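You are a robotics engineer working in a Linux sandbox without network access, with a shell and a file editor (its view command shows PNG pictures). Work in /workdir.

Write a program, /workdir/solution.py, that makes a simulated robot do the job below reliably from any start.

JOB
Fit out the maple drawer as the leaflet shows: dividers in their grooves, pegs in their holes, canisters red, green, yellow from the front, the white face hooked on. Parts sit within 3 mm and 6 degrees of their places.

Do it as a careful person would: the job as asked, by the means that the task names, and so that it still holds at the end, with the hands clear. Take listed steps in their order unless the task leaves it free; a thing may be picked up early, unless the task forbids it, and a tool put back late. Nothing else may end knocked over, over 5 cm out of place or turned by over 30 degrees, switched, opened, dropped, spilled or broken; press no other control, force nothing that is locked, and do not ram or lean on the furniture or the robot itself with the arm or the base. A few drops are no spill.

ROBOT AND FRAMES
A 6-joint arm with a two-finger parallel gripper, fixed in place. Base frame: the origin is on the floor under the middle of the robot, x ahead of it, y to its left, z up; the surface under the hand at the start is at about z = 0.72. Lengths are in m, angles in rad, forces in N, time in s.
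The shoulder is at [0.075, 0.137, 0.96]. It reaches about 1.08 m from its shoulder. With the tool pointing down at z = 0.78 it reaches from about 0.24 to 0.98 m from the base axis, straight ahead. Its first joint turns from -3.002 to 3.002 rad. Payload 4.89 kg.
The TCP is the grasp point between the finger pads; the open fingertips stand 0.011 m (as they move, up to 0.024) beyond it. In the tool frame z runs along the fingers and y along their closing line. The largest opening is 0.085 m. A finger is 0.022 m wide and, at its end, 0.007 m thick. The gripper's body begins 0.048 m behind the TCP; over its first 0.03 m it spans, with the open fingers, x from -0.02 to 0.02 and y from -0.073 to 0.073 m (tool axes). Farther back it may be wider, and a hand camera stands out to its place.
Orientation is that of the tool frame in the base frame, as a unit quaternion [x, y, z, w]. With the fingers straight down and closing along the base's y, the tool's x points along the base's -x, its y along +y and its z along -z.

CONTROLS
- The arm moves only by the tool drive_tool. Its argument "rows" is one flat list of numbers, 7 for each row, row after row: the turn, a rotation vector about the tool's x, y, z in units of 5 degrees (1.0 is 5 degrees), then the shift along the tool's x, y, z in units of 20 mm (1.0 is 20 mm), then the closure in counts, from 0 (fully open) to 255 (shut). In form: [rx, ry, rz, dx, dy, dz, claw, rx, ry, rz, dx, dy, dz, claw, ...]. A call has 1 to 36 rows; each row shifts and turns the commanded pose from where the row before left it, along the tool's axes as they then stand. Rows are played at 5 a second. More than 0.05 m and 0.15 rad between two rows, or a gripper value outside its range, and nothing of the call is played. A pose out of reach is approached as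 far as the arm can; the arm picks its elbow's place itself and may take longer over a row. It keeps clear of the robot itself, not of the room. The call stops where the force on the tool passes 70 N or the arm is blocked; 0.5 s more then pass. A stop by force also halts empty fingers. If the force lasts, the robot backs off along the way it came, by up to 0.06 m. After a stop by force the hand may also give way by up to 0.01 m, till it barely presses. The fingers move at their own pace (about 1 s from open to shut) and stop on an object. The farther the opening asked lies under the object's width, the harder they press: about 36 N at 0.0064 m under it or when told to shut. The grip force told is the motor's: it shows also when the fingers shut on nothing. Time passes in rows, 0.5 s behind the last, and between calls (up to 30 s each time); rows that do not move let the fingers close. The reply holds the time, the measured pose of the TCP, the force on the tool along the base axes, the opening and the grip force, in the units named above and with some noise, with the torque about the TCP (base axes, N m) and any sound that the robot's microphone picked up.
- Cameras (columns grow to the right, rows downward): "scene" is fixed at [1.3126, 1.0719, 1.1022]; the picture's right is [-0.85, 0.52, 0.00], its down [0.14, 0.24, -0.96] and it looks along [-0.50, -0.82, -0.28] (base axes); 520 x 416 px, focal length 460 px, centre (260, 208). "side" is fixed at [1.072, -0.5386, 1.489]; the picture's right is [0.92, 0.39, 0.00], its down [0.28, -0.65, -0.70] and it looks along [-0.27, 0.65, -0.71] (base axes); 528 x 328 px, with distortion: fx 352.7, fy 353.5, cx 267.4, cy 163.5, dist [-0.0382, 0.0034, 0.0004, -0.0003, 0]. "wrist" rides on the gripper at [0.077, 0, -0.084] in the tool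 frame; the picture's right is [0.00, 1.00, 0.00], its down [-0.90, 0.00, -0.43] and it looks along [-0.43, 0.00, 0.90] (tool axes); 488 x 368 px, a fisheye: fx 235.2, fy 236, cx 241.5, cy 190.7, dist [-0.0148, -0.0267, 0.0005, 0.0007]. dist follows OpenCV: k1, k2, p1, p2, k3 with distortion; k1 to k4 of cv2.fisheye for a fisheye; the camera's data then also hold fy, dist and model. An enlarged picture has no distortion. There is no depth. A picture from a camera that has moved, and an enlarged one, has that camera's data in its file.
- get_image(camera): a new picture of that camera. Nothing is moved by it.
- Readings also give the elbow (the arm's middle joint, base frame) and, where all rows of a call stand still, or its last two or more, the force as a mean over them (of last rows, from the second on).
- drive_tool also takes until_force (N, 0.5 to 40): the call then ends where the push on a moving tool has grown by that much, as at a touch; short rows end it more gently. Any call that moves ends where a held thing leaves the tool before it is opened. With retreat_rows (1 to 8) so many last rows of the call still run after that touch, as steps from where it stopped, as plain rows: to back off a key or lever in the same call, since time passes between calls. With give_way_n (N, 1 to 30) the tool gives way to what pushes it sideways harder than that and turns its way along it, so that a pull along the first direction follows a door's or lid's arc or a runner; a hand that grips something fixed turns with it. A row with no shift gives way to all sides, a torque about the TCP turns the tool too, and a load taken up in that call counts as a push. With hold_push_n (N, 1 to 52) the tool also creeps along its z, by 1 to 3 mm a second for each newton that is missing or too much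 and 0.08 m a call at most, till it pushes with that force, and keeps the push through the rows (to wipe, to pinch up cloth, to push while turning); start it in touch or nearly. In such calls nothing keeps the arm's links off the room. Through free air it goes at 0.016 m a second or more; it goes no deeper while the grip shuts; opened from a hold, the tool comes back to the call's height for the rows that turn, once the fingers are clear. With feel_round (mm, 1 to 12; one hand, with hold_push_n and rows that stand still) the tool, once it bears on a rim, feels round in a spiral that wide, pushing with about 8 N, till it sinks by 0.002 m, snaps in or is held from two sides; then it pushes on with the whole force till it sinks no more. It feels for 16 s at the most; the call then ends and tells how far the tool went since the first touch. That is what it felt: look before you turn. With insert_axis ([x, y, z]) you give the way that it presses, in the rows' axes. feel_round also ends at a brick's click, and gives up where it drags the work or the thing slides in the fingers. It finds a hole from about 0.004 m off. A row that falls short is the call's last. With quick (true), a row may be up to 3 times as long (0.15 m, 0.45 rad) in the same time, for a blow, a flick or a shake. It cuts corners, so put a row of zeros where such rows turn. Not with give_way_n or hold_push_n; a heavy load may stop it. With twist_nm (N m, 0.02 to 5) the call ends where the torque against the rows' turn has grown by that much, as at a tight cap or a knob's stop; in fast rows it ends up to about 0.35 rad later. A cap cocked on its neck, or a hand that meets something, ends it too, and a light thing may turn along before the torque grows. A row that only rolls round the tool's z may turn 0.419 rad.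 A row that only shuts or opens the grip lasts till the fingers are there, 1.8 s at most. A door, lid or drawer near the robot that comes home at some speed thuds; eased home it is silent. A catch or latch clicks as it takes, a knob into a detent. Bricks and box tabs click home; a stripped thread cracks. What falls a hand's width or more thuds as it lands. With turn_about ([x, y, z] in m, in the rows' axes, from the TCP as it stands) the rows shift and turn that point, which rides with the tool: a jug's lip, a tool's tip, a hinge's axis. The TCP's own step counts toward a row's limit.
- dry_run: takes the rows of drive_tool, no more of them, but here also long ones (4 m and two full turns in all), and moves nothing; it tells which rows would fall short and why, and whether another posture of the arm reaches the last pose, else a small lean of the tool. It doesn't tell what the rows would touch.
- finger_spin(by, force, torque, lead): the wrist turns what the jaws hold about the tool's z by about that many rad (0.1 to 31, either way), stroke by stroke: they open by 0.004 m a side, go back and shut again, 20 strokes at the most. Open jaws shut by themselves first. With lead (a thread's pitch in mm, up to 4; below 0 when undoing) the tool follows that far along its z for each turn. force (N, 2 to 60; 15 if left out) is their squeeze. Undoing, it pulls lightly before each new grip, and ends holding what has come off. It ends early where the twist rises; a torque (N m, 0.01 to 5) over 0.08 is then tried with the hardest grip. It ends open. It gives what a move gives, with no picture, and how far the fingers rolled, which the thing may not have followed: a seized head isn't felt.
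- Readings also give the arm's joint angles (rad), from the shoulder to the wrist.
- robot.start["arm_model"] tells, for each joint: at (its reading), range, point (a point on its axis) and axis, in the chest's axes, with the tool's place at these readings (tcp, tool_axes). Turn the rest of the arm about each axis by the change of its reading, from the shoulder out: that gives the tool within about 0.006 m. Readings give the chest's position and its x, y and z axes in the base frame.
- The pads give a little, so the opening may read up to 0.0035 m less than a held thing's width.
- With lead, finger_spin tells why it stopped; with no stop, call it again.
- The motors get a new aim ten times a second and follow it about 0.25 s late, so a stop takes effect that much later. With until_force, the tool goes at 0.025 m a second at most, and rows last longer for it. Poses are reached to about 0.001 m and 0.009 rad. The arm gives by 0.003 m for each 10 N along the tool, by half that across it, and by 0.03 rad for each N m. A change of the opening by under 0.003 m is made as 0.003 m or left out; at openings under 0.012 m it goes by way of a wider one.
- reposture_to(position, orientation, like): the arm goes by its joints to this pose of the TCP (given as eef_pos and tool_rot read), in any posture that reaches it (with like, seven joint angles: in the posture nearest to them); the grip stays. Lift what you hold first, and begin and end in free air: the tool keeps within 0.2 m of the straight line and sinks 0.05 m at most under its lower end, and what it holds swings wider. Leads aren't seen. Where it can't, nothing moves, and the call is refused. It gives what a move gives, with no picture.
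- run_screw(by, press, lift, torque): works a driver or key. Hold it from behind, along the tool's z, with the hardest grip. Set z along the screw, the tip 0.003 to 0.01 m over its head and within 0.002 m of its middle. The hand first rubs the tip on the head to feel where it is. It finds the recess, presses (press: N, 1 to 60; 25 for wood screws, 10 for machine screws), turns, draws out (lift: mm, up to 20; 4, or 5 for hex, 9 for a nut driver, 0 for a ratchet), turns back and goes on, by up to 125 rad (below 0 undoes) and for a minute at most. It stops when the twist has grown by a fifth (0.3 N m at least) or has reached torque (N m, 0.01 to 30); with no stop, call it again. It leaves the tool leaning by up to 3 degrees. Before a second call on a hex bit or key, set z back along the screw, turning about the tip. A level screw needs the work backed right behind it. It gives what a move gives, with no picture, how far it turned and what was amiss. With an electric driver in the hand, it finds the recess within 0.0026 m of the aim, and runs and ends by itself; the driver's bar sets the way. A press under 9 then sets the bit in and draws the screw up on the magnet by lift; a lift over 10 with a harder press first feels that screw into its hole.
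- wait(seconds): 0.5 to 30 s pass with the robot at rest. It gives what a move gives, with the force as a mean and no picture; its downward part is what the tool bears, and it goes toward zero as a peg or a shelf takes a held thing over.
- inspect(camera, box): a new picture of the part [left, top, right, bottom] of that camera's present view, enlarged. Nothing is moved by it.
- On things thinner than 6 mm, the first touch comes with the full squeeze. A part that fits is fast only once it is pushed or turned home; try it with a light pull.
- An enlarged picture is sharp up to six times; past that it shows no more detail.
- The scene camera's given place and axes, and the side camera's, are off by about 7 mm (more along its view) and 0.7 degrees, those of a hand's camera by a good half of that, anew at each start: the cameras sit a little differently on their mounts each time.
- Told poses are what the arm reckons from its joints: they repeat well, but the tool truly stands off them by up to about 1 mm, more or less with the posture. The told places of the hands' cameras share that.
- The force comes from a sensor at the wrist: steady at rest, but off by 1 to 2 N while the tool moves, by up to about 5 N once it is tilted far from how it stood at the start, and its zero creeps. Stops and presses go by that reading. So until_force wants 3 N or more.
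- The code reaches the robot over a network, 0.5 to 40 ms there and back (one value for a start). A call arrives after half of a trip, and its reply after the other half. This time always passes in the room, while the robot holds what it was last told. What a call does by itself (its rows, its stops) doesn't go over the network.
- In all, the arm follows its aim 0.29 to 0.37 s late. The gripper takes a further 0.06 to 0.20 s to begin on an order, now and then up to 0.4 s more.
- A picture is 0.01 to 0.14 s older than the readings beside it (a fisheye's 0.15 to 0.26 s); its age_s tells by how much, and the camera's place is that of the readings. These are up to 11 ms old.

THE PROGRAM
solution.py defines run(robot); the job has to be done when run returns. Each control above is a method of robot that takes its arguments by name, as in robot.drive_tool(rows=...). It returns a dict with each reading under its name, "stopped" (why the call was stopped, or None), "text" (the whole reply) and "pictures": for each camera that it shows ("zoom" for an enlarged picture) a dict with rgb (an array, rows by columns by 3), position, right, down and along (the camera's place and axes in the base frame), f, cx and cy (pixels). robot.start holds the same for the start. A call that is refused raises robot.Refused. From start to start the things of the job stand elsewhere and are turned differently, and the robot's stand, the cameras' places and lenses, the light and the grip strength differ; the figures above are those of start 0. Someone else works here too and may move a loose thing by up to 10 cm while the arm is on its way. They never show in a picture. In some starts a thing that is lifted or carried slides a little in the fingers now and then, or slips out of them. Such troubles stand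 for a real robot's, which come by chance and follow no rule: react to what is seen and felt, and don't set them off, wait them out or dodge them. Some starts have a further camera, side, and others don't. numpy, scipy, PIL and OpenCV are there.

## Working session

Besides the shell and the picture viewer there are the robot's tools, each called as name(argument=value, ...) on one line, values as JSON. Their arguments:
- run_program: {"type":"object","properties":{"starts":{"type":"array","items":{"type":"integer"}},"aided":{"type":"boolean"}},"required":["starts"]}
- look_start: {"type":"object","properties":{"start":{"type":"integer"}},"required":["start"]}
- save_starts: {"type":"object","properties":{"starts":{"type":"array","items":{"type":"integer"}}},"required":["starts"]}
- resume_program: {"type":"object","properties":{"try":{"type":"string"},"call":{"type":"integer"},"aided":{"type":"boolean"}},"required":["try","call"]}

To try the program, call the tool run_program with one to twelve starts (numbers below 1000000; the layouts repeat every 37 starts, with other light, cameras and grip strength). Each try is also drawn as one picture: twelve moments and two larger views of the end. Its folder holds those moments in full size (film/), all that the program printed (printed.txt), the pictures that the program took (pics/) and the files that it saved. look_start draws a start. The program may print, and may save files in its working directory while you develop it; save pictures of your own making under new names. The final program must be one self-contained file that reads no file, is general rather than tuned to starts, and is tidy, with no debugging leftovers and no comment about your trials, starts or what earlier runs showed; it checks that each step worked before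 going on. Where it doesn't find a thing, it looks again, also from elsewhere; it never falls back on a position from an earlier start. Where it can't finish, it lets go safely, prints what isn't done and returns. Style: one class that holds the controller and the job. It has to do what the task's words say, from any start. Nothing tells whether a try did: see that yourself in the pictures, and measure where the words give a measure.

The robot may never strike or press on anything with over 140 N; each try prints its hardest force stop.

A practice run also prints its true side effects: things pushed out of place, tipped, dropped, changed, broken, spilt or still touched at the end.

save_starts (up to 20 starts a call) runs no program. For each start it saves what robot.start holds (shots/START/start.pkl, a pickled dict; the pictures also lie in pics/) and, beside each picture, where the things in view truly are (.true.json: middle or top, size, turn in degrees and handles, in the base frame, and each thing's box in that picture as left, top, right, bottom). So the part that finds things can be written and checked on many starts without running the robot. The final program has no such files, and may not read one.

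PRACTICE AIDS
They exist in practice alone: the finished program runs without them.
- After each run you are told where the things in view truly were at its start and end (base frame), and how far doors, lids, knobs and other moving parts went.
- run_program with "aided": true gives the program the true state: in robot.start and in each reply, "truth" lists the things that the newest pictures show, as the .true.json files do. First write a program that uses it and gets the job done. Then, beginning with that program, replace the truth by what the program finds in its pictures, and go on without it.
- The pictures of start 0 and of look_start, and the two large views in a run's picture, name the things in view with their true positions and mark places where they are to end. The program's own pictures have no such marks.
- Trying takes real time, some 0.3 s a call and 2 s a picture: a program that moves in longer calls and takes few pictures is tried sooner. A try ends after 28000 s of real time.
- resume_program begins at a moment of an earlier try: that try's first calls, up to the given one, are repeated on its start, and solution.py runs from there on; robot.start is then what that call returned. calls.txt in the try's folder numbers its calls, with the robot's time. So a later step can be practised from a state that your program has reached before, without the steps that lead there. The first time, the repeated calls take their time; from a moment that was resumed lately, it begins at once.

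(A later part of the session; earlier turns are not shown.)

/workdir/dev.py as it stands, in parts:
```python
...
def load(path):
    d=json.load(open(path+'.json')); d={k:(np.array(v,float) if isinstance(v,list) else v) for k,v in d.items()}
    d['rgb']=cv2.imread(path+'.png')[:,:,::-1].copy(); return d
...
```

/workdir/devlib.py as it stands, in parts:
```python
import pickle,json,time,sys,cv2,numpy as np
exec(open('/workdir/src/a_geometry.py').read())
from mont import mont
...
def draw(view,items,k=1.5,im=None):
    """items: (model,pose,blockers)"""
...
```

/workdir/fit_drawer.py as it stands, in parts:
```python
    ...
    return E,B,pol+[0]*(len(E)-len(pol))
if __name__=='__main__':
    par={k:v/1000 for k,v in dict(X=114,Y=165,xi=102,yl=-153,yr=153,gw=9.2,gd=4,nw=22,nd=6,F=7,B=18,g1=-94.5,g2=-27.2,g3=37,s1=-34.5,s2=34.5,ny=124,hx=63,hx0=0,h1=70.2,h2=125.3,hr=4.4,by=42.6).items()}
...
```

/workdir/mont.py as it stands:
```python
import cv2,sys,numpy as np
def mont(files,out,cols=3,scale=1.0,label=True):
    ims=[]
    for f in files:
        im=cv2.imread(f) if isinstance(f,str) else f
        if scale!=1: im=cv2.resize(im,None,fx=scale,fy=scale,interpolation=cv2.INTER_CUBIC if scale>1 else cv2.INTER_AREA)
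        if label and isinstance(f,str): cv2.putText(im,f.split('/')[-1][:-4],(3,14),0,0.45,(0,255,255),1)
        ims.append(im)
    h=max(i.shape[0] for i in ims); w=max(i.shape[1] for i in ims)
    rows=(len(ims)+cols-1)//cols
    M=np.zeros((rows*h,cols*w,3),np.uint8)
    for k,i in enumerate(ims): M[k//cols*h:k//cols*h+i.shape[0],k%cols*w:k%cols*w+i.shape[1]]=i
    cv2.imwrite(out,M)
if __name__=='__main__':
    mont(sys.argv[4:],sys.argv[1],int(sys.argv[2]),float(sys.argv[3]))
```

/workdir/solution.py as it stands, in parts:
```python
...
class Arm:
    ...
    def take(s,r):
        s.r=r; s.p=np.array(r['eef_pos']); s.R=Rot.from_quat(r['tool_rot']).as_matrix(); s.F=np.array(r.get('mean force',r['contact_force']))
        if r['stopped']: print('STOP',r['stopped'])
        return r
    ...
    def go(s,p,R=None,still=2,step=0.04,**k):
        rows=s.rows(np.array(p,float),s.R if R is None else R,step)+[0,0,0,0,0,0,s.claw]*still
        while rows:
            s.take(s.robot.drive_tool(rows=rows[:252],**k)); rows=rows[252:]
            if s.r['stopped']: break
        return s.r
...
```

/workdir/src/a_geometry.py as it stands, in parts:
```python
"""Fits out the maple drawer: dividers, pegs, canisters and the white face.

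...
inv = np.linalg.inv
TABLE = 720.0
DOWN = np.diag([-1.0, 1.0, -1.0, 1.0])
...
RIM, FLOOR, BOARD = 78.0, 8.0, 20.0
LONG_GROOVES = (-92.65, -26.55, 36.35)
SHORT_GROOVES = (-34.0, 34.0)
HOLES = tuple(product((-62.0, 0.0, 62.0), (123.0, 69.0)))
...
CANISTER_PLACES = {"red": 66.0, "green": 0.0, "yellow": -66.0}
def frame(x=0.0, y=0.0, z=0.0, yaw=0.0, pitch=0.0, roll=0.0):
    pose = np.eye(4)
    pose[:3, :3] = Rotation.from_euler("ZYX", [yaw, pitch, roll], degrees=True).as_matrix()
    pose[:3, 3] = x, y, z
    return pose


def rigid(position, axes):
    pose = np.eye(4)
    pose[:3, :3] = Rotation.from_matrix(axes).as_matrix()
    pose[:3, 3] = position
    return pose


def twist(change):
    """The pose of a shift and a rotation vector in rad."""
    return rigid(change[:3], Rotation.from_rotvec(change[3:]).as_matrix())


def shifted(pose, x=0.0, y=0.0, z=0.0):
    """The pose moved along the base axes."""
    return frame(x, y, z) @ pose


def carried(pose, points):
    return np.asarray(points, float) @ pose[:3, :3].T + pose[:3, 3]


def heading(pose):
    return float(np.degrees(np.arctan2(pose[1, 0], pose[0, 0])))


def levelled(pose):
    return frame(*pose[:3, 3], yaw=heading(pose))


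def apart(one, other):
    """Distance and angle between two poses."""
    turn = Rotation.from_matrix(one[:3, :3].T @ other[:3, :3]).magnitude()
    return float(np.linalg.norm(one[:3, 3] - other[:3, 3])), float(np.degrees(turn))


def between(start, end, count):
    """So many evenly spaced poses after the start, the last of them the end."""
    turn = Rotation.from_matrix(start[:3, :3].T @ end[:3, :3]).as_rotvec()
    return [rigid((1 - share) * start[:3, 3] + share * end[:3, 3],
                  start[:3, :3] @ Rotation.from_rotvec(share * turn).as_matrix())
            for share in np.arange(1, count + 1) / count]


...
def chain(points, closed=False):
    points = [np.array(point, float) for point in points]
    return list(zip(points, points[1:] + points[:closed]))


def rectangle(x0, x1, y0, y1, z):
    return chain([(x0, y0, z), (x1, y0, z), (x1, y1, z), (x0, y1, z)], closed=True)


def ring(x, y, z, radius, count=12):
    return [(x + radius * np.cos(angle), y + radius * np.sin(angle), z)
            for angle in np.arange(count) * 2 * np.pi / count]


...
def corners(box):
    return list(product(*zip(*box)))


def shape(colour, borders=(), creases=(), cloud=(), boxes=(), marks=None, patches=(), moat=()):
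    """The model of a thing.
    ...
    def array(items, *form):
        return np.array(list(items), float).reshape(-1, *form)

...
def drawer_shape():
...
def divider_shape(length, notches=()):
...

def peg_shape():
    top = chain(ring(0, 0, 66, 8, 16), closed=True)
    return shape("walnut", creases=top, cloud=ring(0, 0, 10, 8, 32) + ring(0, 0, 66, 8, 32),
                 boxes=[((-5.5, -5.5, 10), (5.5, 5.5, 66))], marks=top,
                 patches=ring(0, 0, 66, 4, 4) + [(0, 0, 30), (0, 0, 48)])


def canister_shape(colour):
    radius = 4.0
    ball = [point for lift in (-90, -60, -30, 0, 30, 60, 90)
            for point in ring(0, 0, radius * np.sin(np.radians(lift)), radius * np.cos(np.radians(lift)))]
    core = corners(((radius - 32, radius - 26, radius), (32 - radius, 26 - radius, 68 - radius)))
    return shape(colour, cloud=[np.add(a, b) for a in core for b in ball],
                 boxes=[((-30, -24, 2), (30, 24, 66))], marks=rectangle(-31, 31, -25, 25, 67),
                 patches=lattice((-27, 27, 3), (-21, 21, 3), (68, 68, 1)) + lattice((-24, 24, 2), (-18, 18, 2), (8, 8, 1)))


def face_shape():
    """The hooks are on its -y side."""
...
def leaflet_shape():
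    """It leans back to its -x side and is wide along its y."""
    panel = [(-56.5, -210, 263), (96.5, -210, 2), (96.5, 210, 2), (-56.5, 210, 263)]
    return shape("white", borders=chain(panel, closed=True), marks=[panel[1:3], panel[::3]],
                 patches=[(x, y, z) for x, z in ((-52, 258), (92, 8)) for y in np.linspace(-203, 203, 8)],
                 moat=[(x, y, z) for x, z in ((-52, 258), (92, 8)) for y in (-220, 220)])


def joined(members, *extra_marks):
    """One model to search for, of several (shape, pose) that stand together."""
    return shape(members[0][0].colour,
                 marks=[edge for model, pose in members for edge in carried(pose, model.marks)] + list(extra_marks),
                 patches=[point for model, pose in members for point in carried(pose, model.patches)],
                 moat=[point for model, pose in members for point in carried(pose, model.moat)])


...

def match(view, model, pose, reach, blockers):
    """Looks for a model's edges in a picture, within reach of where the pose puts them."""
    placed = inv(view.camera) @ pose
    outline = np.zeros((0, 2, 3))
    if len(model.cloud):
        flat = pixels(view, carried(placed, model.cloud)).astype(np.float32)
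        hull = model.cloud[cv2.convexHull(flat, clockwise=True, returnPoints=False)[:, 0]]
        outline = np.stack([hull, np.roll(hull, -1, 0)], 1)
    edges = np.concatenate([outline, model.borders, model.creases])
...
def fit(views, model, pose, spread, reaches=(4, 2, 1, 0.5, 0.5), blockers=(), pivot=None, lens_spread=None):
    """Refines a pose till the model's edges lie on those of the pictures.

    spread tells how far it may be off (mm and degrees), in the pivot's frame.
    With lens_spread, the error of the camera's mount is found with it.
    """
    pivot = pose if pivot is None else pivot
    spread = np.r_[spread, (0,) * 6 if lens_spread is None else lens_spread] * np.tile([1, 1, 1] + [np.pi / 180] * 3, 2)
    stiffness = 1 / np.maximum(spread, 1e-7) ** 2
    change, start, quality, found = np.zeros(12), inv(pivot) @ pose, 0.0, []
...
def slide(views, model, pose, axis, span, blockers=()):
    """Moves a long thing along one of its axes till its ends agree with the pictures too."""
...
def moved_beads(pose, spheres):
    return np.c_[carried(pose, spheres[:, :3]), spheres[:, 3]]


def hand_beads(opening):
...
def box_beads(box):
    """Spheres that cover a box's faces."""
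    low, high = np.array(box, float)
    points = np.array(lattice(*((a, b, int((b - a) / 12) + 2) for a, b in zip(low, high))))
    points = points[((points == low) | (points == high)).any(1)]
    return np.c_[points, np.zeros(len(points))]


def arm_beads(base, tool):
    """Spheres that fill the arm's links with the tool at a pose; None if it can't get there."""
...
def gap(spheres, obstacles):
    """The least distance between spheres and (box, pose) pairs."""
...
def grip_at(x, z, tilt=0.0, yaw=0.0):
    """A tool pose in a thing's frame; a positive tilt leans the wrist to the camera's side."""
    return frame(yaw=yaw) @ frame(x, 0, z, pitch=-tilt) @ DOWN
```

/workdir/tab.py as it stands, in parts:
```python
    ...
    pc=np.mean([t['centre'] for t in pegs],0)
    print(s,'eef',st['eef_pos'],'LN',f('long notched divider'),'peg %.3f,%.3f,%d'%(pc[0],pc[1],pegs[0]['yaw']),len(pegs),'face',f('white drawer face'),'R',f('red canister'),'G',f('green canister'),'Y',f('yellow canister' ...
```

View /workdir/view/a.png

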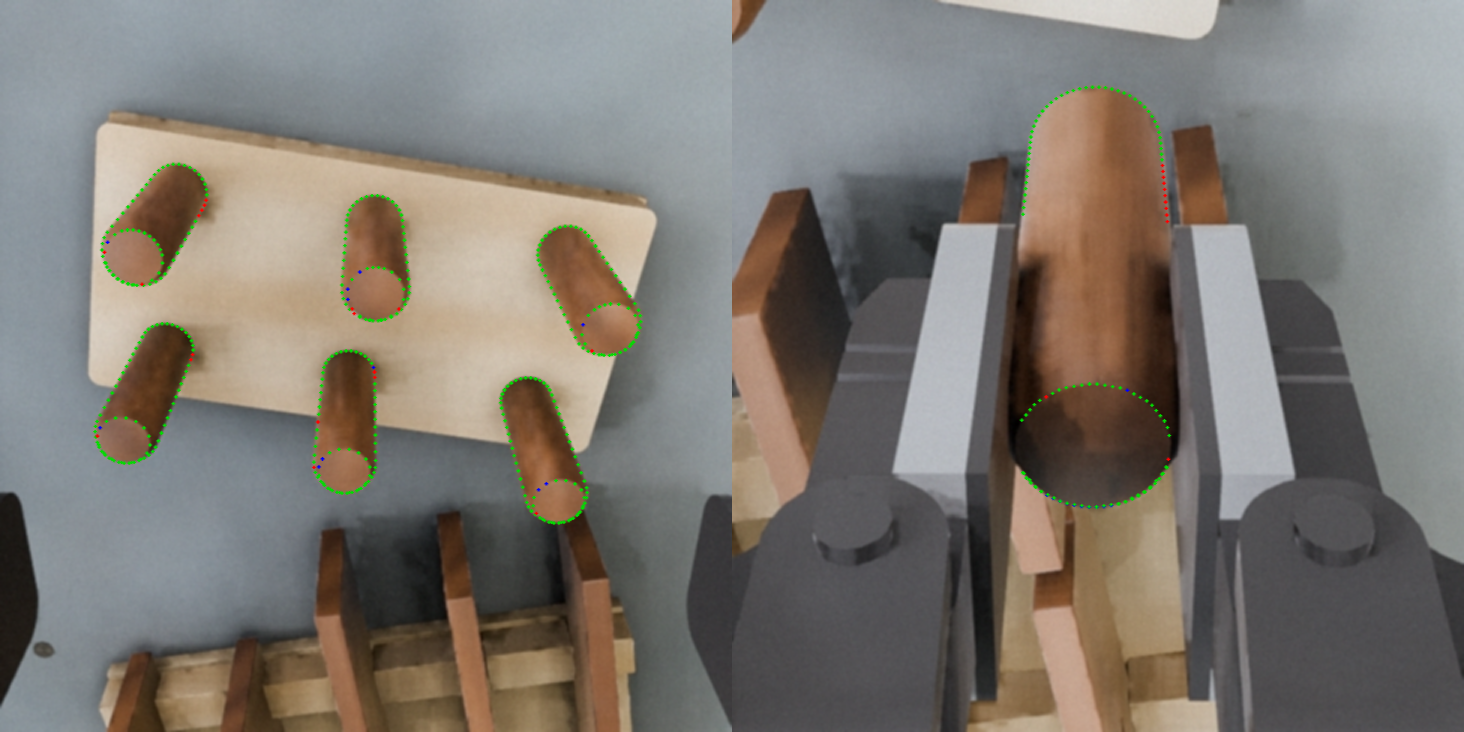

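```bash
cd /workdir && python3 - <<'E'
s=open('src/a_geometry.py').read()
a=s.index('def peg_shape'); b=s.index('def canister_shape')
s=s[:a]+'''def peg_shape():
    top = ring(0, 0, 66, 6.6, 16)
    return shape("walnut", creases=chain(top, closed=True), boxes=[((-4, -4, 11), (4, 4, 65))],
                 cloud=ring(0, 0, 11.2, 7.9, 32) + ring(0, 0, 63, 7.9, 32) + ring(0, 0, 66, 6.6, 32),
                 marks=chain(ring(0, 0, 66, 7.0, 12), closed=True),
                 patches=ring(0, 0, 66, 4, 4) + [(0, 0, 30), (0, 0, 48)])


'''+s[b:]
s=s.replace('radius = 4.0','radius = 5.7')
open('src/a_geometry.py','w').write(s)
E
cat > src/b_class.py <<'E'


class DrawerFitter:
    """The robot's controller and the job."""

    LEAFLET_BOXES = ((((-2, -210, 0), (3, 210, 303)), frame(94, 0, 0, pitch=-30.4)),
                     (((-96, -170, 0), (60, 170, 4)), frame()),
                     (((-96, -115, 0), (-20, 115, 170)), frame()))
    DRAWER_BOXES = (((-112, -162, 0), (-100, 162, RIM)), ((100, -162, 0), (112, 162, RIM)),
                    ((-112, -162, 0), (112, -150, RIM)), ((-112, 150, 0), (112, 162, RIM)))
    RACK_BOX = ((-52, -96, 0), (52, 96, 20))
    BLOCK_BOX = ((-40, -78, 0), (40, 78, 16))
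    REST_BOX = ((-120, -30, -6), (120, 36, 20))

    def __init__(self, robot):
        self.robot = robot
        start = robot.start
        self.read(start)
        self.claw = 0.0
        chest = rigid(1000 * np.array(start["chest position"]), np.array(start["chest axes"]).T)
        arm = start["arm_model"]
        self.base = carried(chest, 1000 * np.array(arm["point"][0]))
        self.fisheye = start["pictures"]["wrist"]
        tool = rigid(self.tool[:3, 3], chest[:3, :3] @ np.array(arm["tool_axes"]).T)
        self.mount = inv(tool) @ self.camera_pose(self.fisheye)
        self.lens = np.eye(4)
        self.drawer = self.leaflet = self.leaflet_home = None
        self.drawer_model, self.leaflet_model = drawer_shape(), leaflet_shape()
        self.holders = {}
        self.held = self.grasp = None
        self.list_parts()

    def list_parts(self):
        """The parts in the leaflet's order. A place is a pose in the drawer; a slot, one in a holder."""
        def part(name, kind, model, size, place, slot=None):
            body = ((-size[0] / 2, -size[1] / 2, 0), (size[0] / 2, size[1] / 2, size[2]))
            return SimpleNamespace(name=name, kind=kind, model=model, size=size, body=body, place=place,
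                                   slot=slot, pose=None, done=False)

        def divider(name, length, notches, place, slot):
            return part(name, "divider", divider_shape(length, notches), (length, 8, 45), place,
                        frame(0, 80 - 40 * slot, 6))

        self.dividers = [
            divider("long notched divider", 207, SHORT_GROOVES, frame(0, LONG_GROOVES[0], FLOOR), 1),
            divider("first plain divider", 207, (), frame(0, LONG_GROOVES[1], FLOOR), 0),
            divider("second plain divider", 207, (), frame(0, LONG_GROOVES[2], FLOOR), 2),
            divider("back short divider", 122, (), frame(SHORT_GROOVES[0], -92.45, FLOOR, 90), 3),
            divider("front short divider", 122, (), frame(SHORT_GROOVES[1], -92.45, FLOOR, 90), 4)]
        slots = [frame(x, y, 5.2) for x, y in product((-24, 24), (55, 0, -55))]
        self.pegs = [part(f"peg {number}", "peg", peg_shape(), (16, 16, 66), frame(x, y, BOARD - 11), slot)
                     for number, ((x, y), slot) in enumerate(zip(HOLES[::-1], slots), 1)]
        self.canisters = [part(f"{colour} canister", "canister", canister_shape(colour), (64, 52, 68),
                               frame(x, sum(LONG_GROOVES[1:]) / 2, FLOOR))
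                          for colour, x in CANISTER_PLACES.items()]
        self.face = part("white face", "face", face_shape(), (340, 18, 90), frame(121.3, 0, 2.5, -90))
        self.parts = self.dividers + self.pegs + self.canisters + [self.face]

    # ---------------------------------------------------------------- moving

    def read(self, reply):
        self.tool = rigid(1000 * np.array(reply["eef_pos"]), Rotation.from_quat(reply["tool_rot"]).as_matrix())
        self.force = np.array(reply.get("mean force", reply["contact_force"]))
        self.torque = np.array(reply["torque"])
        self.opening = 1000 * reply["gripper_width"]
        self.stopped = reply["stopped"]

    def play(self, rows, **options):
        """Plays rows. Tells whether they ran to their end, and raises if the held thing is gone."""
        for first in range(0, len(rows), 36):
            flat = [float(value) for row in rows[first:first + 36] for value in row]
            self.read(self.robot.drive_tool(rows=flat, **options))
            if self.held and ("left the tool" in (self.stopped or "") or self.opening < 4):
                raise RuntimeError(f"the {self.held.name} slipped out of the fingers")
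            if self.stopped:
                return False
        return True

    def drive(self, poses, pace=42.0, still=0, **options):
        """Moves through the poses in straight lines, by at most pace mm a row."""
        rows, last = [], self.tool
        for pose in poses:
            distance, angle = apart(last, pose)
            for step in between(last, pose, max(1, int(np.ceil(max(distance / pace, angle / 7.5))))):
                change, last = inv(last) @ step, step
                turn = Rotation.from_matrix(change[:3, :3]).as_rotvec(degrees=True)
                rows.append([*turn / 5, *change[:3, 3] / 20, self.claw])
        return self.play(rows + [[0] * 6 + [self.claw]] * still, **options)

    def aim_fingers(self, opening):
        self.claw = float(np.clip((85.3 - opening) / 0.335, 0, 255))

    def set_fingers(self, opening):
        self.aim_fingers(opening)
        self.play([[0] * 6 + [self.claw]])

    def obstacles(self):
        """All that is known to stand on the table, as (box, pose)."""
        found = [(((-2000, -2000, -100), (2000, 2000, 0)), frame(z=TABLE)), *self.holders.values()]
        found += [(part.body, part.pose) for part in self.parts if part.pose is not None and part is not self.held]
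        if self.drawer is not None:
            found += [(box, self.drawer) for box in self.DRAWER_BOXES]
        return found + self.leaflet_obstacles()

    def leaflet_obstacles(self):
        if self.leaflet is None:
            return []
        return [(box, self.leaflet @ pose) for box, pose in self.LEAFLET_BOXES]

    def hand(self, opening=None):
        """The hand and what it holds, as spheres in the tool frame."""
        if self.held:
            return np.r_[hand_beads(self.opening + 4), moved_beads(inv(self.grasp), box_beads(self.held.body))]
        aimed = 85.3 - 0.335 * self.claw
        return np.r_[hand_beads(aimed), hand_beads(self.opening)] if opening is None else hand_beads(opening)

    def room(self, tool, hand, obstacles):
        """How much room the hand and the arm have at a pose, in mm; far below zero out of reach."""
        arm = arm_beads(self.base, tool)
        if arm is None:
            return -1000.0
        return min(gap(arm, self.leaflet_obstacles()) - 8, gap(moved_beads(tool, hand), obstacles))

    def within_reach(self, pose):
        """The pose, drawn toward the robot as far as the arm needs it."""
        inward = np.r_[self.base[:2] - pose[:2, 3], 0]
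        for distance in range(0, 400, 10):
            nearer = shifted(pose, *distance * inward / np.linalg.norm(inward))
            arm = arm_beads(self.base, nearer)
            if arm is not None and gap(arm, self.leaflet_obstacles()) > 25:
                return nearer
        return pose

    def route(self, start, goal):
        """Poses that lead from start to goal, clear of everything."""
        hand, obstacles = self.hand(), self.obstacles()
        needed = min(10.0, self.room(start, hand, obstacles) - 1, self.room(goal, hand, obstacles) - 1)

        def raised(pose, height):
            return self.within_reach(shifted(pose, z=max(height - pose[2, 3], 0)))

        def is_clear(poses):
            for one, other in zip([start] + poses, poses):
                distance, angle = apart(one, other)
                steps = between(one, other, int(max(distance / 12, angle / 4)) + 1)
                if any(self.room(step, hand, obstacles) < needed for step in steps):
                    return False
            return True

        def options():
            yield [goal]
            lowest = min(start[2, 3], goal[2, 3])
            for height in lowest + np.array([25, 55, 90, 130, 190, 280]):
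                first, last = raised(start, height), raised(goal, height)
                yield from ([first, goal], [last, goal], [first, last, goal])
            hub = frame(*(start if self.drawer is None else self.drawer)[:2, 3]) @ DOWN
            for height in (930, 1000, 1100):
                yield [raised(start, height), raised(hub, height), raised(goal, height), goal]

        if arm_beads(self.base, goal) is not None:
            needed = max(needed, -5.0)
            for poses in options():
                if is_clear(poses):
                    return poses
        raise RuntimeError("there is no clear way for the arm")

    def travel(self, goal, then=(), still=2):
        if not self.drive(self.route(self.tool, goal) + list(then), still=still):
            raise RuntimeError(f"the arm was stopped on its way ({self.stopped})")

    # --------------------------------------------------------------- looking

    @staticmethod
    def camera_pose(picture):
        axes = np.column_stack([picture["right"], picture["down"], picture["along"]])
        return rigid(1000 * np.array(picture["position"]), axes)

    def look(self, points):
        """An enlarged picture from the wrist that takes in these points."""
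        eye = self.fisheye
        centre, size = np.array([eye["cx"], eye["cy"]]), np.array(eye["rgb"].shape[1::-1])
        angles = np.linspace(1e-6, 1.4, 300)
        radii = eye["f"] * angles * (1 + eye["dist"][0] * angles ** 2 + eye["dist"][1] * angles ** 4)

        def bent(flat, source, target):
            length = np.linalg.norm(flat, axis=1, keepdims=True) + 1e-9
            return flat / length * np.interp(length, source, target)

        seen = carried(inv(self.tool @ self.mount @ self.lens), points)
        flat = np.clip(seen[:, :2] / np.maximum(seen[:, 2:], 10), -1.5, 1.5)
        low, high = flat.min(0), flat.max(0)
        wanted = bent(np.array(corners((low, high))), np.tan(angles), radii) + centre
        first, last = np.sort(wanted, 0)[1:3]
        for margin in range(0, 200, 3):
            box = np.array([np.clip(first - margin, 0, size - 24), np.clip(last + margin, 24, size)]).round()
            shown = bent(np.array(corners(box)) - centre, radii, np.tan(angles))
            middle, half = (shown.min(0) + shown.max(0)) / 2, np.ptp(shown, axis=0).max() / 2
            if (box[1] - box[0] >= 24).all() and (middle - half <= low).all() and (middle + half >= high).all():
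                break
        picture = self.robot.inspect(camera="wrist", box=[int(side) for side in box.ravel()])["pictures"]["zoom"]
        told = self.camera_pose(picture)
        self.tool = told @ inv(self.mount)
        return SimpleNamespace(
            image=cv2.GaussianBlur(picture["rgb"].astype(np.float32), (0, 0), 0.6), focal=picture["f"],
            centre=np.array([picture["cx"], picture["cy"]]) - 0.5, told=told, camera=told @ self.lens,
            tool=self.tool, opening=self.opening)

    def look_round(self, pose, x, y, z):
        """A picture of a box that stands on this pose."""
        return self.look(carried(pose, corners(((-x, -y, 0), (x, y, z)))))

    def view_from(self, target, distance, yaw=0.0, tilt=0.0):
        """Takes the camera to that distance from a point, with the open fingers out of the way."""
        eye = self.mount[:3, 3] + distance * np.array([-np.sin(0.22), 0, np.cos(0.22)])
        turned = frame(yaw=yaw, pitch=-tilt) @ DOWN
        self.aim_fingers(85)
        self.travel(self.within_reach(shifted(turned, *(np.asarray(target) - carried(turned, eye)))))

    def blockers(self, seen):
        """What may hide parts of the thing that is looked at."""
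        found = [(part.model.boxes, self.pose_of(part)) for part in self.parts
                 if part is not seen and (part.done or part is self.held)]
        return found if seen is None else found + [(self.drawer_model.boxes, self.drawer)]

    def pose_of(self, part):
        return self.tool @ inv(self.grasp) if part is self.held else part.pose

    # ------------------------------------------------------------- the survey

    def survey(self):
        """Finds the drawer and the leaflet, and with the drawer, how the camera sits on the wrist."""
        self.drive([shifted(self.tool, z=max(0, TABLE + 460 - self.tool[2, 3]))])
        for x, y in ((640, 150), (640, -150), (560, 400), (480, 100)):
            self.travel(frame(x, y, TABLE + 540, pitch=12) @ DOWN)
            below = frame(x + 110, y, TABLE)
            view = self.look_round(below, 300, 330, 0)
            score, pose = scan(view, self.drawer_model, below, 240, 180)[0]
            found = fit([view], self.drawer_model, pose, (10, 10, 10, 0.5, 0.5, 2), reaches=(6, 4, 2, 1))
            if found.quality > 0.65:
                break
        else:
            raise RuntimeError("the drawer was not found")
        self.drawer = frame(*pose[:2, 3], TABLE, heading(found.pose))
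        views = [self.look_round(self.drawer, 130, 180, RIM)]
        overview = self.look(carried(self.drawer, corners(((-480, -330, 0), (-200, 300, 0))) + corners(((-440, -330, 265), (-330, 300, 265)))))
        self.find_leaflet([overview])
        middle, ahead = carried(self.drawer, (0, 0, RIM)), heading(self.drawer)
        for distance, yaw, tilt in ((250, 80, -6), (230, 0, -14), (250, -80, -6)):
            self.view_from(middle, distance, ahead + yaw, tilt)
            views.append(self.look_round(self.drawer, 116, 166, RIM))
        self.calibrate(views)
        overview.camera = overview.told @ self.lens
        self.find_leaflet([overview])
        self.leaflet_home = self.leaflet

    def calibrate(self, views):
        marks, seen = np.array(corners(((-100, -150, BOARD), (100, 150, RIM)))), []
        for view in views:
            pose = scan(view, self.drawer_model, self.drawer, 25, 3, count=1)[0][1]
            found = fit([view], self.drawer_model, pose, (8, 8, 8, 1, 1, 1), reaches=(8, 5, 3, 1.5, 0.7))
            if found.quality > 0.6:
                seen.append((view, carried(inv(view.camera) @ found.pose, marks)))
        if len(seen) < 3:
            raise RuntimeError("the drawer was not seen clearly")

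        def misses(values):
            drawer = carried(self.drawer @ frame(*values[:2], yaw=values[2]), marks)
            errors = [carried(view.told @ twist(values[3:]), points) - drawer for view, points in seen]
            return np.r_[np.ravel(errors), values[3:] / np.repeat([4, 0.007], 3)]

        values = least_squares(misses, np.zeros(9), x_scale=[1] * 6 + [0.002] * 3).x
        for view in views:
            view.camera = view.told @ twist(values[3:])
        found = fit([view for view, _ in seen], self.drawer_model, self.drawer @ frame(*values[:2], yaw=values[2]),
                    (3, 3, 0.3, 0.03, 0.03, 0.5), reaches=(2, 1, 0.5, 0.5), lens_spread=(2, 2, 2, 0.2, 0.2, 0.2))
        if found.quality < 0.6:
            raise RuntimeError("the views of the drawer don't agree")
        self.drawer, self.lens = found.pose, twist(values[3:]) @ found.lens

    def find_leaflet(self, views):
        around = self.drawer @ frame(-330, -10) if self.leaflet is None else self.leaflet
        options = []
        for _, pose in scan(views[0], self.leaflet_model, around, 170 if self.leaflet is None else 110, 25):
            spread = (10, 10, 0.3, 0.05, 0.05, 3)
            pose = fit(views, self.leaflet_model, pose, spread, reaches=(8, 4)).pose
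            pose = slide(views, self.leaflet_model, pose, 1, 90)
            options.append(fit(views, self.leaflet_model, pose, spread, reaches=(8, 4, 2)))
        best = max(options, key=lambda found: found.quality)
        self.leaflet = levelled(best.pose)
        return best.quality

    # ------------------------------------------------------ finding the parts

    def search(self, model, around, reach, turns, judge):
        """Looks for a thing near a pose, from one place after another, till judge accepts a find."""
        bearing = np.degrees(np.arctan2(*(around[:3, 3] - self.base)[1::-1]))
        for distance, yaw, x, y in ((330, 0, 0, 0), (280, 50, 30, 60), (280, -50, -30, -60), (420, 0, -80, 0)):
            self.view_from(carried(around, (x, y, 60)), distance, bearing + yaw)
            view = self.look_round(around, reach + 60, reach + 60, 0)
            found = judge(view, scan(view, model, around, reach, turns))
            if found is not None:
                return found
        return None

    def find_in_holder(self, part):
        """Finds the rack or the block by the parts that still stand in it."""
        parts = [other for other in self.parts if other.kind == part.kind and other.slot is not None]
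        box = self.RACK_BOX if part.kind == "divider" else self.BLOCK_BOX
        (x0, y0, _), (x1, y1, top) = box
        edges = rectangle(x0, x1, y0, y1, top) if part.kind == "peg" else []
        model = joined([(other.model, other.slot) for other in parts], *edges)
        known = self.holders.get(part.kind)
        around = known[1] if known else self.drawer @ frame(40 if part.kind == "divider" else -150, -350)
        pose = self.search(model, around, 130, 90, lambda _, found: found[0][1] if found[0][0] > 0.25 else None)
        if pose is None:
            raise RuntimeError(f"the {part.name} was not found")
        self.holders[part.kind] = box, pose
        for other in parts:
            other.pose = pose @ other.slot

    def measure(self, view, part, pose, spread=(5, 5, 0.2, 0.05, 0.05, 4)):
        """Fits a part that stands about at that pose."""
        blockers = self.blockers(part)
        if part.kind in ("divider", "face"):
            pose = fit([view], part.model, pose, spread, reaches=(3, 1.5), blockers=blockers).pose
            pose = slide([view], part.model, pose, 0, 20, blockers)
        return fit([view], part.model, pose, spread, reaches=(3, 2, 1, 0.5), blockers=blockers)

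    def find_loose(self, part):
        """Finds a canister or the face, and notes where the others of them stand."""
        def best_in(view, thing, found):
            if found[0][0] < 0.2:
                return None
            fits = [(score, self.measure(view, thing, pose)) for score, pose in found]
            score, best = max(fits, key=lambda item: item[0] * item[1].quality)
            return best.pose if best.quality > 0.45 else None

        def stand(thing):
            return shifted(around, z=6 if thing is self.face else 0)

        def judge(view, found):
            for other in self.canisters + [self.face]:
                if other is not part and not other.done:
                    pose = best_in(view, other, scan(view, other.model, stand(other), 230, 90))
                    self.note(other, other.pose if pose is None else pose)
            if found[0][0] < 0.2:
                return None
            near = self.look_round(found[0][1], part.size[0] / 2 + 25, part.size[1] / 2 + 35, part.size[2])
            return best_in(near, part, scan(near, part.model, found[0][1], 25, 180 if part is self.face else 90))

        around = self.drawer @ frame(-40, 330)
        pose = self.search(part.model, stand(part), 230, 90, judge)
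        if pose is None:
            raise RuntimeError(f"the {part.name} was not found")
        self.note(part, pose)

    def note(self, part, pose):
        part.pose = None if pose is None else levelled(pose)
        if part is self.face and pose is not None:
            self.holders["face"] = self.REST_BOX, part.pose

    def locate(self, part):
        if part.slot is not None:
            self.find_in_holder(part)
        else:
            self.find_loose(part)

    # ------------------------------------------------------- taking them up

    def grips(self, part):
        """Ways to hold a part for putting it in: (cost, tool pose in its frame, opening)."""
        top = part.size[2]
        if part.kind == "divider":
            offsets = (0, -14) if len(part.model.creases) > 2 else (0, -15, -30) if part.size[0] > 200 else (-27,)
            return [(tilt - x / 10, grip_at(x - 12 * np.sin(np.radians(tilt)), top + 4, tilt), 24)
                    for x in offsets for tilt in (0, 5, 10, 15)]
        if part.kind == "peg":
            return [(abs(yaw) / 30, grip_at(0, top + 1, 0, yaw - heading(part.pose)), 32)
                    for yaw in (0, 30, -30, 60, -60)]
        if part.kind == "face":
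            return [(tilt, grip_at(0, top + 7, tilt), 40) for tilt in (0, 5, 10)]
        return [(abs(tilt) + abs((heading(part.pose) + yaw + 180) % 360 - 180) / 30,
                 grip_at(-12 * np.sin(np.radians(tilt)), top + 3.5, tilt, yaw), 72)
                for yaw in (0, 180) for tilt in (0, 10, -10, 20, -20, 30, -30)]

    def hover_over(self, part, grip):
        """From where the fingers go down to a grip."""
        return shifted(part.pose @ grip @ frame(z=-30), z=16)

    def choose(self, part, grips, placed):
        """The cheapest grip that leaves room where the part is taken, and if placed, where it goes."""
        obstacles = [item for item in self.obstacles() if item[1] is not part.pose]
        best = None
        for cost, grip, opening in sorted(grips, key=lambda option: option[0]):
            if best and cost > best[0]:
                break
            hand, tool = hand_beads(opening), part.pose @ grip
            poses = [tool, shifted(tool, z=12), self.hover_over(part, grip)]
            if min(self.room(pose, hand, obstacles) for pose in poses) < 2:
                continue
            if placed and self.placing(part, grip) is None:
                continue
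            cost += max(0, 35 - gap(arm_beads(self.base, tool), self.leaflet_obstacles())) / 2
            if best is None or cost < best[0]:
                best = cost, grip, opening
        return best and best[1:]

    def take(self, part, grips, placed=True):
        """Looks at a part from just above it and takes it. Tells whether it was where it was thought."""
        for _ in range(3):
            choice = self.choose(part, grips(part), placed)
            if choice is None:
                raise RuntimeError(f"there is no room to grip the {part.name}")
            grip, opening = choice
            self.aim_fingers(opening)
            self.travel(self.hover_over(part, grip))
            view = self.look_round(part.pose, part.size[0] / 2 + 14, part.size[1] / 2 + 14, part.size[2])
            guess = scan(view, part.model, part.pose, 10, 0 if part.kind == "peg" else 5, count=1)[0][1]
            found = self.measure(view, part, guess)
            if found.quality < 0.5:
                part.pose = None
                return False
            pose = levelled(found.pose) if part.kind != "peg" else shifted(part.pose, *(found.pose - part.pose)[:3, 3])
            distance, angle = apart(part.pose, pose)
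            part.pose = pose
            if distance < 6 and angle < 4:
                break
        above = self.hover_over(part, grip)
        self.drive([above] + between(above, part.pose @ grip, 3)[:1])
        if not self.drive([part.pose @ grip], pace=5, until_force=5):
            self.drive([above])
            raise RuntimeError(f"the fingers met something beside the {part.name}")
        self.set_fingers(0)
        if abs(self.opening - part.size[1] + 1) > 2.5 and placed or self.opening < 6:
            self.set_fingers(opening)
            self.drive([above])
            part.pose = None
            return False
        felt = (inv(part.pose) @ self.tool)[:3, 3] - grip[:3, 3]
        felt -= (felt @ grip[:3, 1]) * grip[:3, 1]
        self.held, self.grasp, part.slot = part, shifted(grip, *felt), None
        self.drive([shifted(self.tool, z=12), self.within_reach(shifted(self.tool, z=self.lift_for(part)))], pace=22)
        return True

    @staticmethod
    def lift_for(part):
        return 20 if part.kind == "canister" else 35

    # ------------------------------------------------------- putting them in

    def stages(self, part):
        """Heights over its place at which a part has to pass something, highest first."""
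        if part.kind == "divider":
            return (RIM - FLOOR,) if part.size[0] > 200 else (RIM - FLOOR, 45, 22.5)
        return {"peg": (11,), "canister": (RIM - FLOOR - 4, 42), "face": (19,)}[part.kind]

    def over_place(self, part, way, height, drawer=None, out=0.0):
        """A part's pose at a height over its place. way is a turn, and a lean about the front rim."""
        turn, lean = way
        hinge = frame(112, 0, RIM, pitch=-lean) @ frame(out - 112, 0, height - RIM)
        return (self.drawer if drawer is None else drawer) @ hinge @ part.place @ frame(yaw=turn)

    def release_height(self, part, grip, way):
        """How high over its place the face is let go, so that the fingers stay off the rim."""
        if part is not self.face:
            return 0.0
        return RIM + 2 - (part.place[2, 3] + grip[2, 3] - 24) + 25 * np.sin(np.radians(way[1]))

    def placing(self, part, grip):
        """The way in which a part that is held so can be put in, if there is one."""
        turns = {"peg": [-heading(grip @ DOWN)], "canister": [0, 180]}.get(part.kind, [0])
        ways = [(turn, lean) for lean in ((0, 3, 5, 7, 9) if part is self.face else (0,)) for turn in turns]
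        ways.sort(key=lambda way: (way[1], (self.over_place(part, way, 0) @ grip)[0, 0]))
        obstacles = [item for item in self.obstacles() if item[1] is not part.pose]
        hand = hand_beads(part.size[1] + 8)
        for way in ways:
            heights = (self.release_height(part, grip, way), self.stages(part)[0] + 14)
            poses = [self.over_place(part, way, height, out=9 * (part is self.face)) @ grip for height in heights]
            if min(self.room(pose, hand, obstacles) for pose in poses) > 0:
                return way
        return None

    def sight(self, part):
        """Looks at the held part and the drawer together. Gives the drawer as it shows from here."""
        length, width, top = part.size
        held = self.pose_of(part)
        if part.kind in ("divider", "face"):
            end = max(-length / 2 - 10, -137)
            points = carried(held, corners(((end, -18, top), (self.grasp[0, 3], 18, top))) + [(end, 0, 0)])
        else:
            points = carried(held, corners(((-length / 2 - 14, -width / 2 - 14, -8), (length / 2, width / 2 + 14, top))))
        view = self.look(points)
        before = view.tool @ inv(self.grasp)
        loose = (3, 0.4, 3, 0.05, 2.5, 0 if part.kind == "peg" else 0.3)
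        pose = fit([view], part.model, before, loose, reaches=(2.5, 1.5), pivot=view.tool).pose
        if part.kind in ("divider", "face"):
            pose = slide([view], part.model, pose, 0, 12)
        free = fit([view], part.model, pose, loose, reaches=(1.5, 1, 0.5), pivot=view.tool)
        firm = fit([view], part.model, before, (0.7, 0.4, 0.15, 0.05, 0.05, loose[5]), reaches=(1.5, 0.8, 0.5),
                   pivot=view.tool)
        distance, angle = apart(free.pose, firm.pose)
        found = free if (distance > 2.5 or angle > 1.5) and free.quality > firm.quality else firm
        if found.quality > 0.35:
            self.grasp = inv(found.pose) @ view.tool
        drawer = fit([view], self.drawer_model, self.drawer, (0.3, 0.3, 0, 0, 0, 0.03), reaches=(1.2, 0.7, 0.5),
                     blockers=self.blockers(None))
        return drawer.pose if drawer.quality > 0.4 else self.drawer

    def pressed(self, free):
        """Whether the held part bears on something, against the readings in free air."""
        return self.force[2] - free[0][2] > 1.5 or np.linalg.norm(self.torque - free[1]) > 0.2

    def wiggle(self, pose, radius):
        """Circles outward round a pose and comes back to it."""
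        turns = int(np.ceil(radius / 0.7))
        angles = np.arange(1, 8 * turns + 1) * np.pi / 4
        sizes = np.minimum(radius, 0.4 + radius * angles / angles[-1])
        lag = self.tool[2, 3] - pose[2, 3]
        path = [shifted(pose, size * np.cos(angle), size * np.sin(angle), lag) for size, angle in zip(sizes, angles)]
        self.drive(path + [shifted(pose, z=lag)], still=3)

    def put_in(self, part):
        """Lowers the held part into its place and lets go. Tells whether it went in."""
        way = self.placing(part, self.grasp)
        if way is None:
            raise RuntimeError(f"there is no room to put the {part.name} in")
        stages, drawer = self.stages(part), self.drawer
        out = 8.0 if part is self.face else 0.0
        hover = stages[0] + {"divider": 4, "peg": 6, "canister": 9, "face": 12}[part.kind]

        def tool_at(height, out=0.0):
            return self.over_place(part, way, height, drawer, out) @ self.grasp

        clear = hover if part is self.face else max(hover, RIM - part.place[2, 3] + 14)
        self.travel(tool_at(clear, out), then=[tool_at(hover, out)], still=3)
        for attempt in range(4):
            for _ in range(3):
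                drawer = self.sight(part)
                distance, angle = apart(self.tool, tool_at(hover, out))
                if distance < 0.3 and angle < 0.1:
                    break
                self.drive([tool_at(hover, out)], still=3)
                if distance < 1.5 and angle < 0.5:
                    break
            if out:
                self.drive([tool_at(hover - 3)], pace=3, still=3)
            free = self.force, self.torque
            if self.pass_stages(part, tool_at, free, 1.4 + 0.7 * attempt):
                lowest = self.release_height(part, self.grasp, way)
                self.drive([tool_at(lowest - (0 if out else 3))], pace=5, until_force=8)
                if self.tool[2, 3] - tool_at(lowest)[2, 3] < 2.0:
                    self.let_go(part, self.over_place(part, (way[0], 0), 0), tool_at(max(hover, 45)))
                    return True
            self.drive([tool_at(hover), tool_at(hover, out)], pace=12, still=3)
        return False

    def pass_stages(self, part, tool_at, free, radius):
        """Goes a little past each narrow place, and feels for the way where the part bears on an edge."""
        for height in self.stages(part):
            self.drive([tool_at(height + 2.5)] * bool(self.tool[2, 3] > tool_at(height + 12)[2, 3])
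                       + [tool_at(height - 2.8)], pace=7, still=3)
            if self.pressed(free):
                self.wiggle(tool_at(height - 2.8), radius)
                if self.pressed(free):
                    return False
        return True

    def let_go(self, part, pose, above):
        self.held, part.pose = None, pose
        self.set_fingers(self.opening + 9)
        self.drive([above], pace=30)

    def is_seated(self, part):
        """Looks whether a part sits at its place."""
        return True

    def fit_part(self, part):
        for _ in range(5):
            try:
                if self.held is None:
                    if part.pose is None:
                        self.locate(part)
                    if not self.take(part, self.grips):
                        continue
                if self.put_in(part) and self.is_seated(part):
                    part.done = True
                    return
            except RuntimeError as trouble:
                print(f"{part.name}: {trouble}")
                raise

    def run(self):
        self.survey()
        for part in self.parts:
            self.fit_part(part)
        self.drive([self.within_reach(shifted(self.tool, z=120))])


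def run(robot):
    DrawerFitter(robot).run()
E
cat > src/z_dev.py <<'E'


# ======== development hooks ========
import pickle, time, traceback
LOG = []
def _show(P):
    e = Rotation.from_matrix(P[:3, :3]).as_euler('ZYX', degrees=True); return '(%.2f %.2f %.2f|%.2f %.2f %.2f)' % (*P[:3, 3], *e)
def _slim(v):
    return {k: x for k, x in vars(v).items() if k != 'image'}
_fit = fit
def fit(views, model, pose, spread, **k):
    r = _fit(views, model, pose, spread, **k)
    LOG.append(dict(kind='fit', views=[_slim(v) for v in views], model=vars(model), pose=pose, spread=spread, k=k, out=r.pose, quality=r.quality))
    if VERBOSE: print('    fit', model.colour, [v.n for v in views], 'q%.2f' % r.quality, _show(r.pose), 'd', _show(inv(pose) @ r.pose))
    return r
_scan = scan
def scan(view, model, around, reach, turns, count=3):
    r = _scan(view, model, around, reach, turns, count)
    LOG.append(dict(kind='scan', views=[_slim(view)], model=vars(model), pose=around, reach=reach, turns=turns, out=r[0][1], all=r))
    if VERBOSE: print('    scan', model.colour, view.n, [round(s, 2) for s, _ in r], _show(r[0][1]))
    return r
VERBOSE = True
class Spy:
    def __init__(s, robot): s.robot, s.start, s.Refused, s.n, s.t, s.truth = robot, robot.start, robot.Refused, 0, robot.start['time'], robot.start.get('truth')
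    def __getattr__(s, name):
        def call(**k):
            r = getattr(s.robot, name)(**k); s.n += 1; s.t = r.get('time', s.t)
            if r.get('truth'): s.truth = r['truth']
            if name == 'inspect': s.pic = r['pictures']['zoom']
            elif 'eef_pos' in r:
                print('  #%d t%.1f %s%s' % (s.n, s.t, name if name != 'drive_tool' else '%dr' % (len(k['rows']) // 7), ''.join(' %s=%s' % i for i in k.items() if i[0] != 'rows')), np.round(np.array(r['eef_pos']) * 1000, 1), 'F', r.get('mean force', r['contact_force']), 'T', r['torque'], 'w%.1f' % (1000 * r['gripper_width']), (r['stopped'] or '')[:70], *[l for l in r['text'].split('\n') if 'sound' in l or 'heard' in l or 'felt' in l])
            return r
        return call
def _wrap(name):
    f = getattr(DrawerFitter, name)
    def g(self, *a, **k):
        print('>', name, *[x.name for x in a if hasattr(x, 'name')], 't%.0f' % self.robot.t); r = f(self, *a, **k)
        if name == 'sight': print('  grasp', _show(self.grasp @ DOWN), 'drawer d', _show(inv(self.drawer) @ r))
        if name == 'survey': print('  drawer', _show(self.drawer), 'lens', _show(self.lens), 'leaflet', _show(self.leaflet), 'mount', _show(self.mount))
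        if name == 'take' and r: print('  grasp', _show(self.grasp @ DOWN))
        return r
    setattr(DrawerFitter, name, g)
for _n in ('survey', 'locate', 'take', 'put_in', 'sight', 'wiggle', 'is_seated', 'let_go', 'bring_nearer', 'move_leaflet', 'recover'):
    if hasattr(DrawerFitter, _n): _wrap(_n)
_look = DrawerFitter.look
PICS = {}
def _look2(self, *a, **k):
    v = _look(self, *a, **k); v.n = self.robot.n; PICS[v.n] = cv2.imencode('.png', self.robot.pic['rgb'])[1]; return v
DrawerFitter.look = _look2
def run(robot):
    spy = Spy(robot); job = DrawerFitter(spy); t = time.time()
    try:
        PLAN(job)
    except Exception:
        traceback.print_exc(file=__import__('sys').stdout)
    pickle.dump((LOG, PICS), open('log.pkl', 'wb'))
    print('\n' * 30 + 'END t%.0f real %.0f done' % (spy.t, time.time() - t), ''.join('x' if p.done else '-' for p in job.parts))
E
cat > build.py <<'E'
import sys
src=open('/workdir/src/a_geometry.py').read()+open('/workdir/src/b_class.py').read()
if len(sys.argv)>1:
    src+=open('/workdir/src/z_dev.py').read()+('\ndef PLAN(job): job.run()\n' if sys.argv[1]=='dev' else '\n'+open(sys.argv[1]).read())
open('/workdir/solution.py','w').write(src); compile(src,'solution.py','exec')
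E
cat > ov.py <<'E'
"""ov.py RUN n1 n2 ... : draws the last fit of each model on these pictures"""
from devlib import *
def loadrun(run):
    LOG,PICS=pickle.load(open(f'/workdir/runs/{run}/log.pkl','rb'))
    def view(d): return SimpleNamespace(image=cv2.GaussianBlur(cv2.imdecode(PICS[d['n']],1).astype(np.float32),(0,0),.6),**d)
    return LOG,PICS,view
if __name__=='__main__':
    LOG,PICS,view=loadrun(sys.argv[1]); ims=[]; ns=[int(a) for a in sys.argv[2:]] or list(PICS); k=1.3 if len(ns)<7 else .9 if len(ns)<17 else .6
    for n in ns:
        last={}
        for e in LOG:
            for d in e['views']:
                if d['n']==n: last[e['model']['colour'],len(e['model']['marks'])]=(d,e)
        im=cv2.resize(cv2.imdecode(PICS[n],1)[:,:,::-1].copy(),None,fx=k,fy=k,interpolation=cv2.INTER_CUBIC if k>1 else cv2.INTER_AREA)
        for d,e in last.values(): im=draw(view(d),[(SimpleNamespace(**e['model']),e['out'],e.get('k',{}).get('blockers',()))],k,im)
        cv2.putText(im,str(n),(3,16),0,.6,(0,255,255),2); ims.append(im)
    mont(ims,'/workdir/view/a.png',min(len(ns),3 if len(ns)<7 else 4 if len(ns)<17 else 6))
E
cat > plan1.py <<'E'
def PLAN(job):
    job.survey()
    for p in job.dividers[:2]: job.fit_part(p)
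E
python3 build.py plan1.py
```

```text
(no output)
```

run_program(starts=[18])

```text
start 18: the program ran to its end; ended at 246 s after 176 calls; force stops 0; side effects: td long1 is still touched; picture: runs/010_start18/film.png
truly, at the start (base frame, m): long notched divider middle [0.79, -0.215, 0.748], turned 101.0 degrees; long plain divider middle [0.782, -0.176, 0.748], turned 101.0 degrees; long plain divider middle [0.798, -0.255, 0.748], turned 101.0 degrees; short notched divider middle [0.813, -0.333, 0.748], turned 101.0 degrees; short notched divider middle [0.805, -0.294, 0.748], turned 101.0 degrees; walnut cup peg middle [0.583, -0.302, 0.759], turned 86.0 degrees; walnut cup peg middle [0.535, -0.298, 0.759], turned 86.0 degrees; walnut cup peg middle [0.587, -0.247, 0.759], turned 86.0 degrees; walnut cup peg middle [0.539, -0.243, 0.759], turned 86.0 degrees; walnut cup peg middle [0.591, -0.192, 0.759], turned 86.0 degrees; walnut cup peg middle [0.543, -0.188, 0.759], turned 86.0 degrees; red canister middle [0.723, 0.454, 0.754], turned 137.0 degrees; green canister middle [0.614, 0.485, 0.754], turned -146.0 degrees; yellow canister middle [0.836, 0.493, 0.754], turned 136.0 degrees; white drawer face middle [0.732, 0.325, 0.771], turned 174.0 degrees; leaflet middle [0.374, 0.037, 0.853], turned 91.0 degrees
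truly, at the end (base frame, m): long notched divider middle [0.717, -0.014, 0.75], turned 90.0 degrees; long plain divider middle [0.747, 0.051, 0.841], turned 89.0 degrees; long plain divider middle [0.798, -0.255, 0.748], turned 101.0 degrees; short notched divider middle [0.813, -0.333, 0.748], turned 101.0 degrees; short notched divider middle [0.805, -0.294, 0.748], turned 101.0 degrees; walnut cup peg middle [0.583, -0.302, 0.759], turned 86.0 degrees; walnut cup peg middle [0.535, -0.298, 0.759], turned 86.0 degrees; walnut cup peg middle [0.587, -0.247, 0.759], turned 86.0 degrees; walnut cup peg middle [0.539, -0.243, 0.759], turned 86.0 degrees; walnut cup peg middle [0.591, -0.192, 0.759], turned 86.0 degrees; walnut cup peg middle [0.543, -0.188, 0.759], turned 86.0 degrees; red canister middle [0.723, 0.454, 0.754], turned 137.0 degrees; green canister middle [0.614, 0.485, 0.754], turned -146.0 degrees; yellow canister middle [0.836, 0.493, 0.754], turned 136.0 degrees; white drawer face middle [0.732, 0.325, 0.771], turned 174.0 degrees; maple drawer box middle [0.717, 0.079, 0.759], turned 90.0 degrees
.10 -1.22 -0.12)
    fit walnut [165] q0.37 (716.57 52.12 800.45|-0.23 -0.52 -0.02) d (-0.74 0.08 -0.63|0.06 0.06 0.06)
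    fit walnut [165] q0.33 (717.02 52.14 801.67|-0.19 0.64 0.04) d (0.01 -0.01 -0.01|-0.00 -0.00 -0.00)
    fit maple [165] q0.84 (716.66 78.81 720.04|0.07 0.02 0.03) d (2.02 -0.58 -0.00|0.05 -0.00 0.00)
  grasp (42.58 0.32 55.12|-1.55 43.59 -1.02) drawer d (2.02 -0.58 -0.00|0.05 -0.00 0.00)
  #166 t230.3 4r [759.   52.4 858.2] F [0.1, -1.93, -0.29] T [0.16, -0.07, -0.15] w8.0 
> sight first plain divider t230
    fit walnut [167] q0.35 (716.89 51.68 803.04|0.18 -0.91 0.04) d (-0.27 -0.08 0.58|-0.04 -0.65 -0.05)
    fit walnut [167] q0.36 (717.08 51.71 803.42|0.22 -1.08 0.07) d (0.19 0.03 0.38|0.04 -0.17 0.03)
    fit walnut [167] q0.36 (717.12 51.75 802.51|0.24 -0.26 0.10) d (-0.05 -0.00 0.04|0.01 0.00 0.01)
    fit maple [167] q1.00 (716.58 78.57 720.04|0.08 0.02 0.03) d (1.94 -0.83 -0.00|0.06 0.00 0.00)
  grasp (42.63 0.32 55.08|-1.58 43.58 -1.04) drawer d (1.94 -0.83 -0.00|0.06 0.00 0.00)
  #168 t231.8 4r [758.8  53.  857.5] F [-0.22, -1.96, -0.04] T [0.17, -0.07, -0.15] w8.0 
  #169 t233.4 5r [759.3  52.4 850.2] F [-0.17, -1.68, -0.21] T [0.12, -0.06, -0.11] w8.0 
  #170 t236.0 15r until_force=8 [759.5  51.4 812.9] F [-0.7, -0.9, -0.1] T [0.06, -0.11, -0.06] w8.0 stopped in row 10: the force on the tool changed by as much as was ask
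  #171 t238.2 8r [759.5  52.5 856.8] F [0.08, -1.54, -0.04] T [0.1, -0.02, -0.11] w8.0 
> sight first plain divider t238
    fit walnut [172] q0.35 (717.48 51.97 802.34|-0.33 -0.80 -0.15) d (0.51 -0.10 0.64|-0.08 -1.03 -0.10)
    fit walnut [172] q0.35 (717.59 52.02 802.55|-0.29 -0.91 -0.11) d (0.11 0.04 0.21|0.04 -0.11 0.04)
    fit walnut [172] q0.35 (717.50 52.11 801.18|-0.24 0.22 -0.04) d (0.54 0.04 -0.52|0.01 -0.01 0.02)
    fit maple [172] q0.82 (716.52 78.67 720.04|0.07 0.02 0.03) d (1.88 -0.72 -0.00|0.06 0.00 0.00)
  grasp (42.10 0.29 55.59|-1.61 43.59 -1.06) drawer d (1.88 -0.72 -0.00|0.06 0.00 0.00)
  #173 t239.7 4r [758.5  52.9 857.7] F [-0.05, -1.65, -0.26] T [0.15, -0.04, -0.14] w8.0 
  #174 t241.1 4r [758.   52.1 851.3] F [0.27, -2.07, -0.74] T [0.17, -0.01, -0.15] w8.0 
  #175 t243.8 15r until_force=8 [758.2  53.3 811.2] F [0.4, -1.7, 0.5] T [0.15, -0.04, -0.13] w8.0 stopped in row 11: the force on the tool changed by as much as was ask
  #176 t246.0 8r [759.6  51.6 857.2] F [-0.01, -1.5, 0.1] T [0.12, -0.04, -0.12] w8.0 






























END t246 real 439 done x--------------
```

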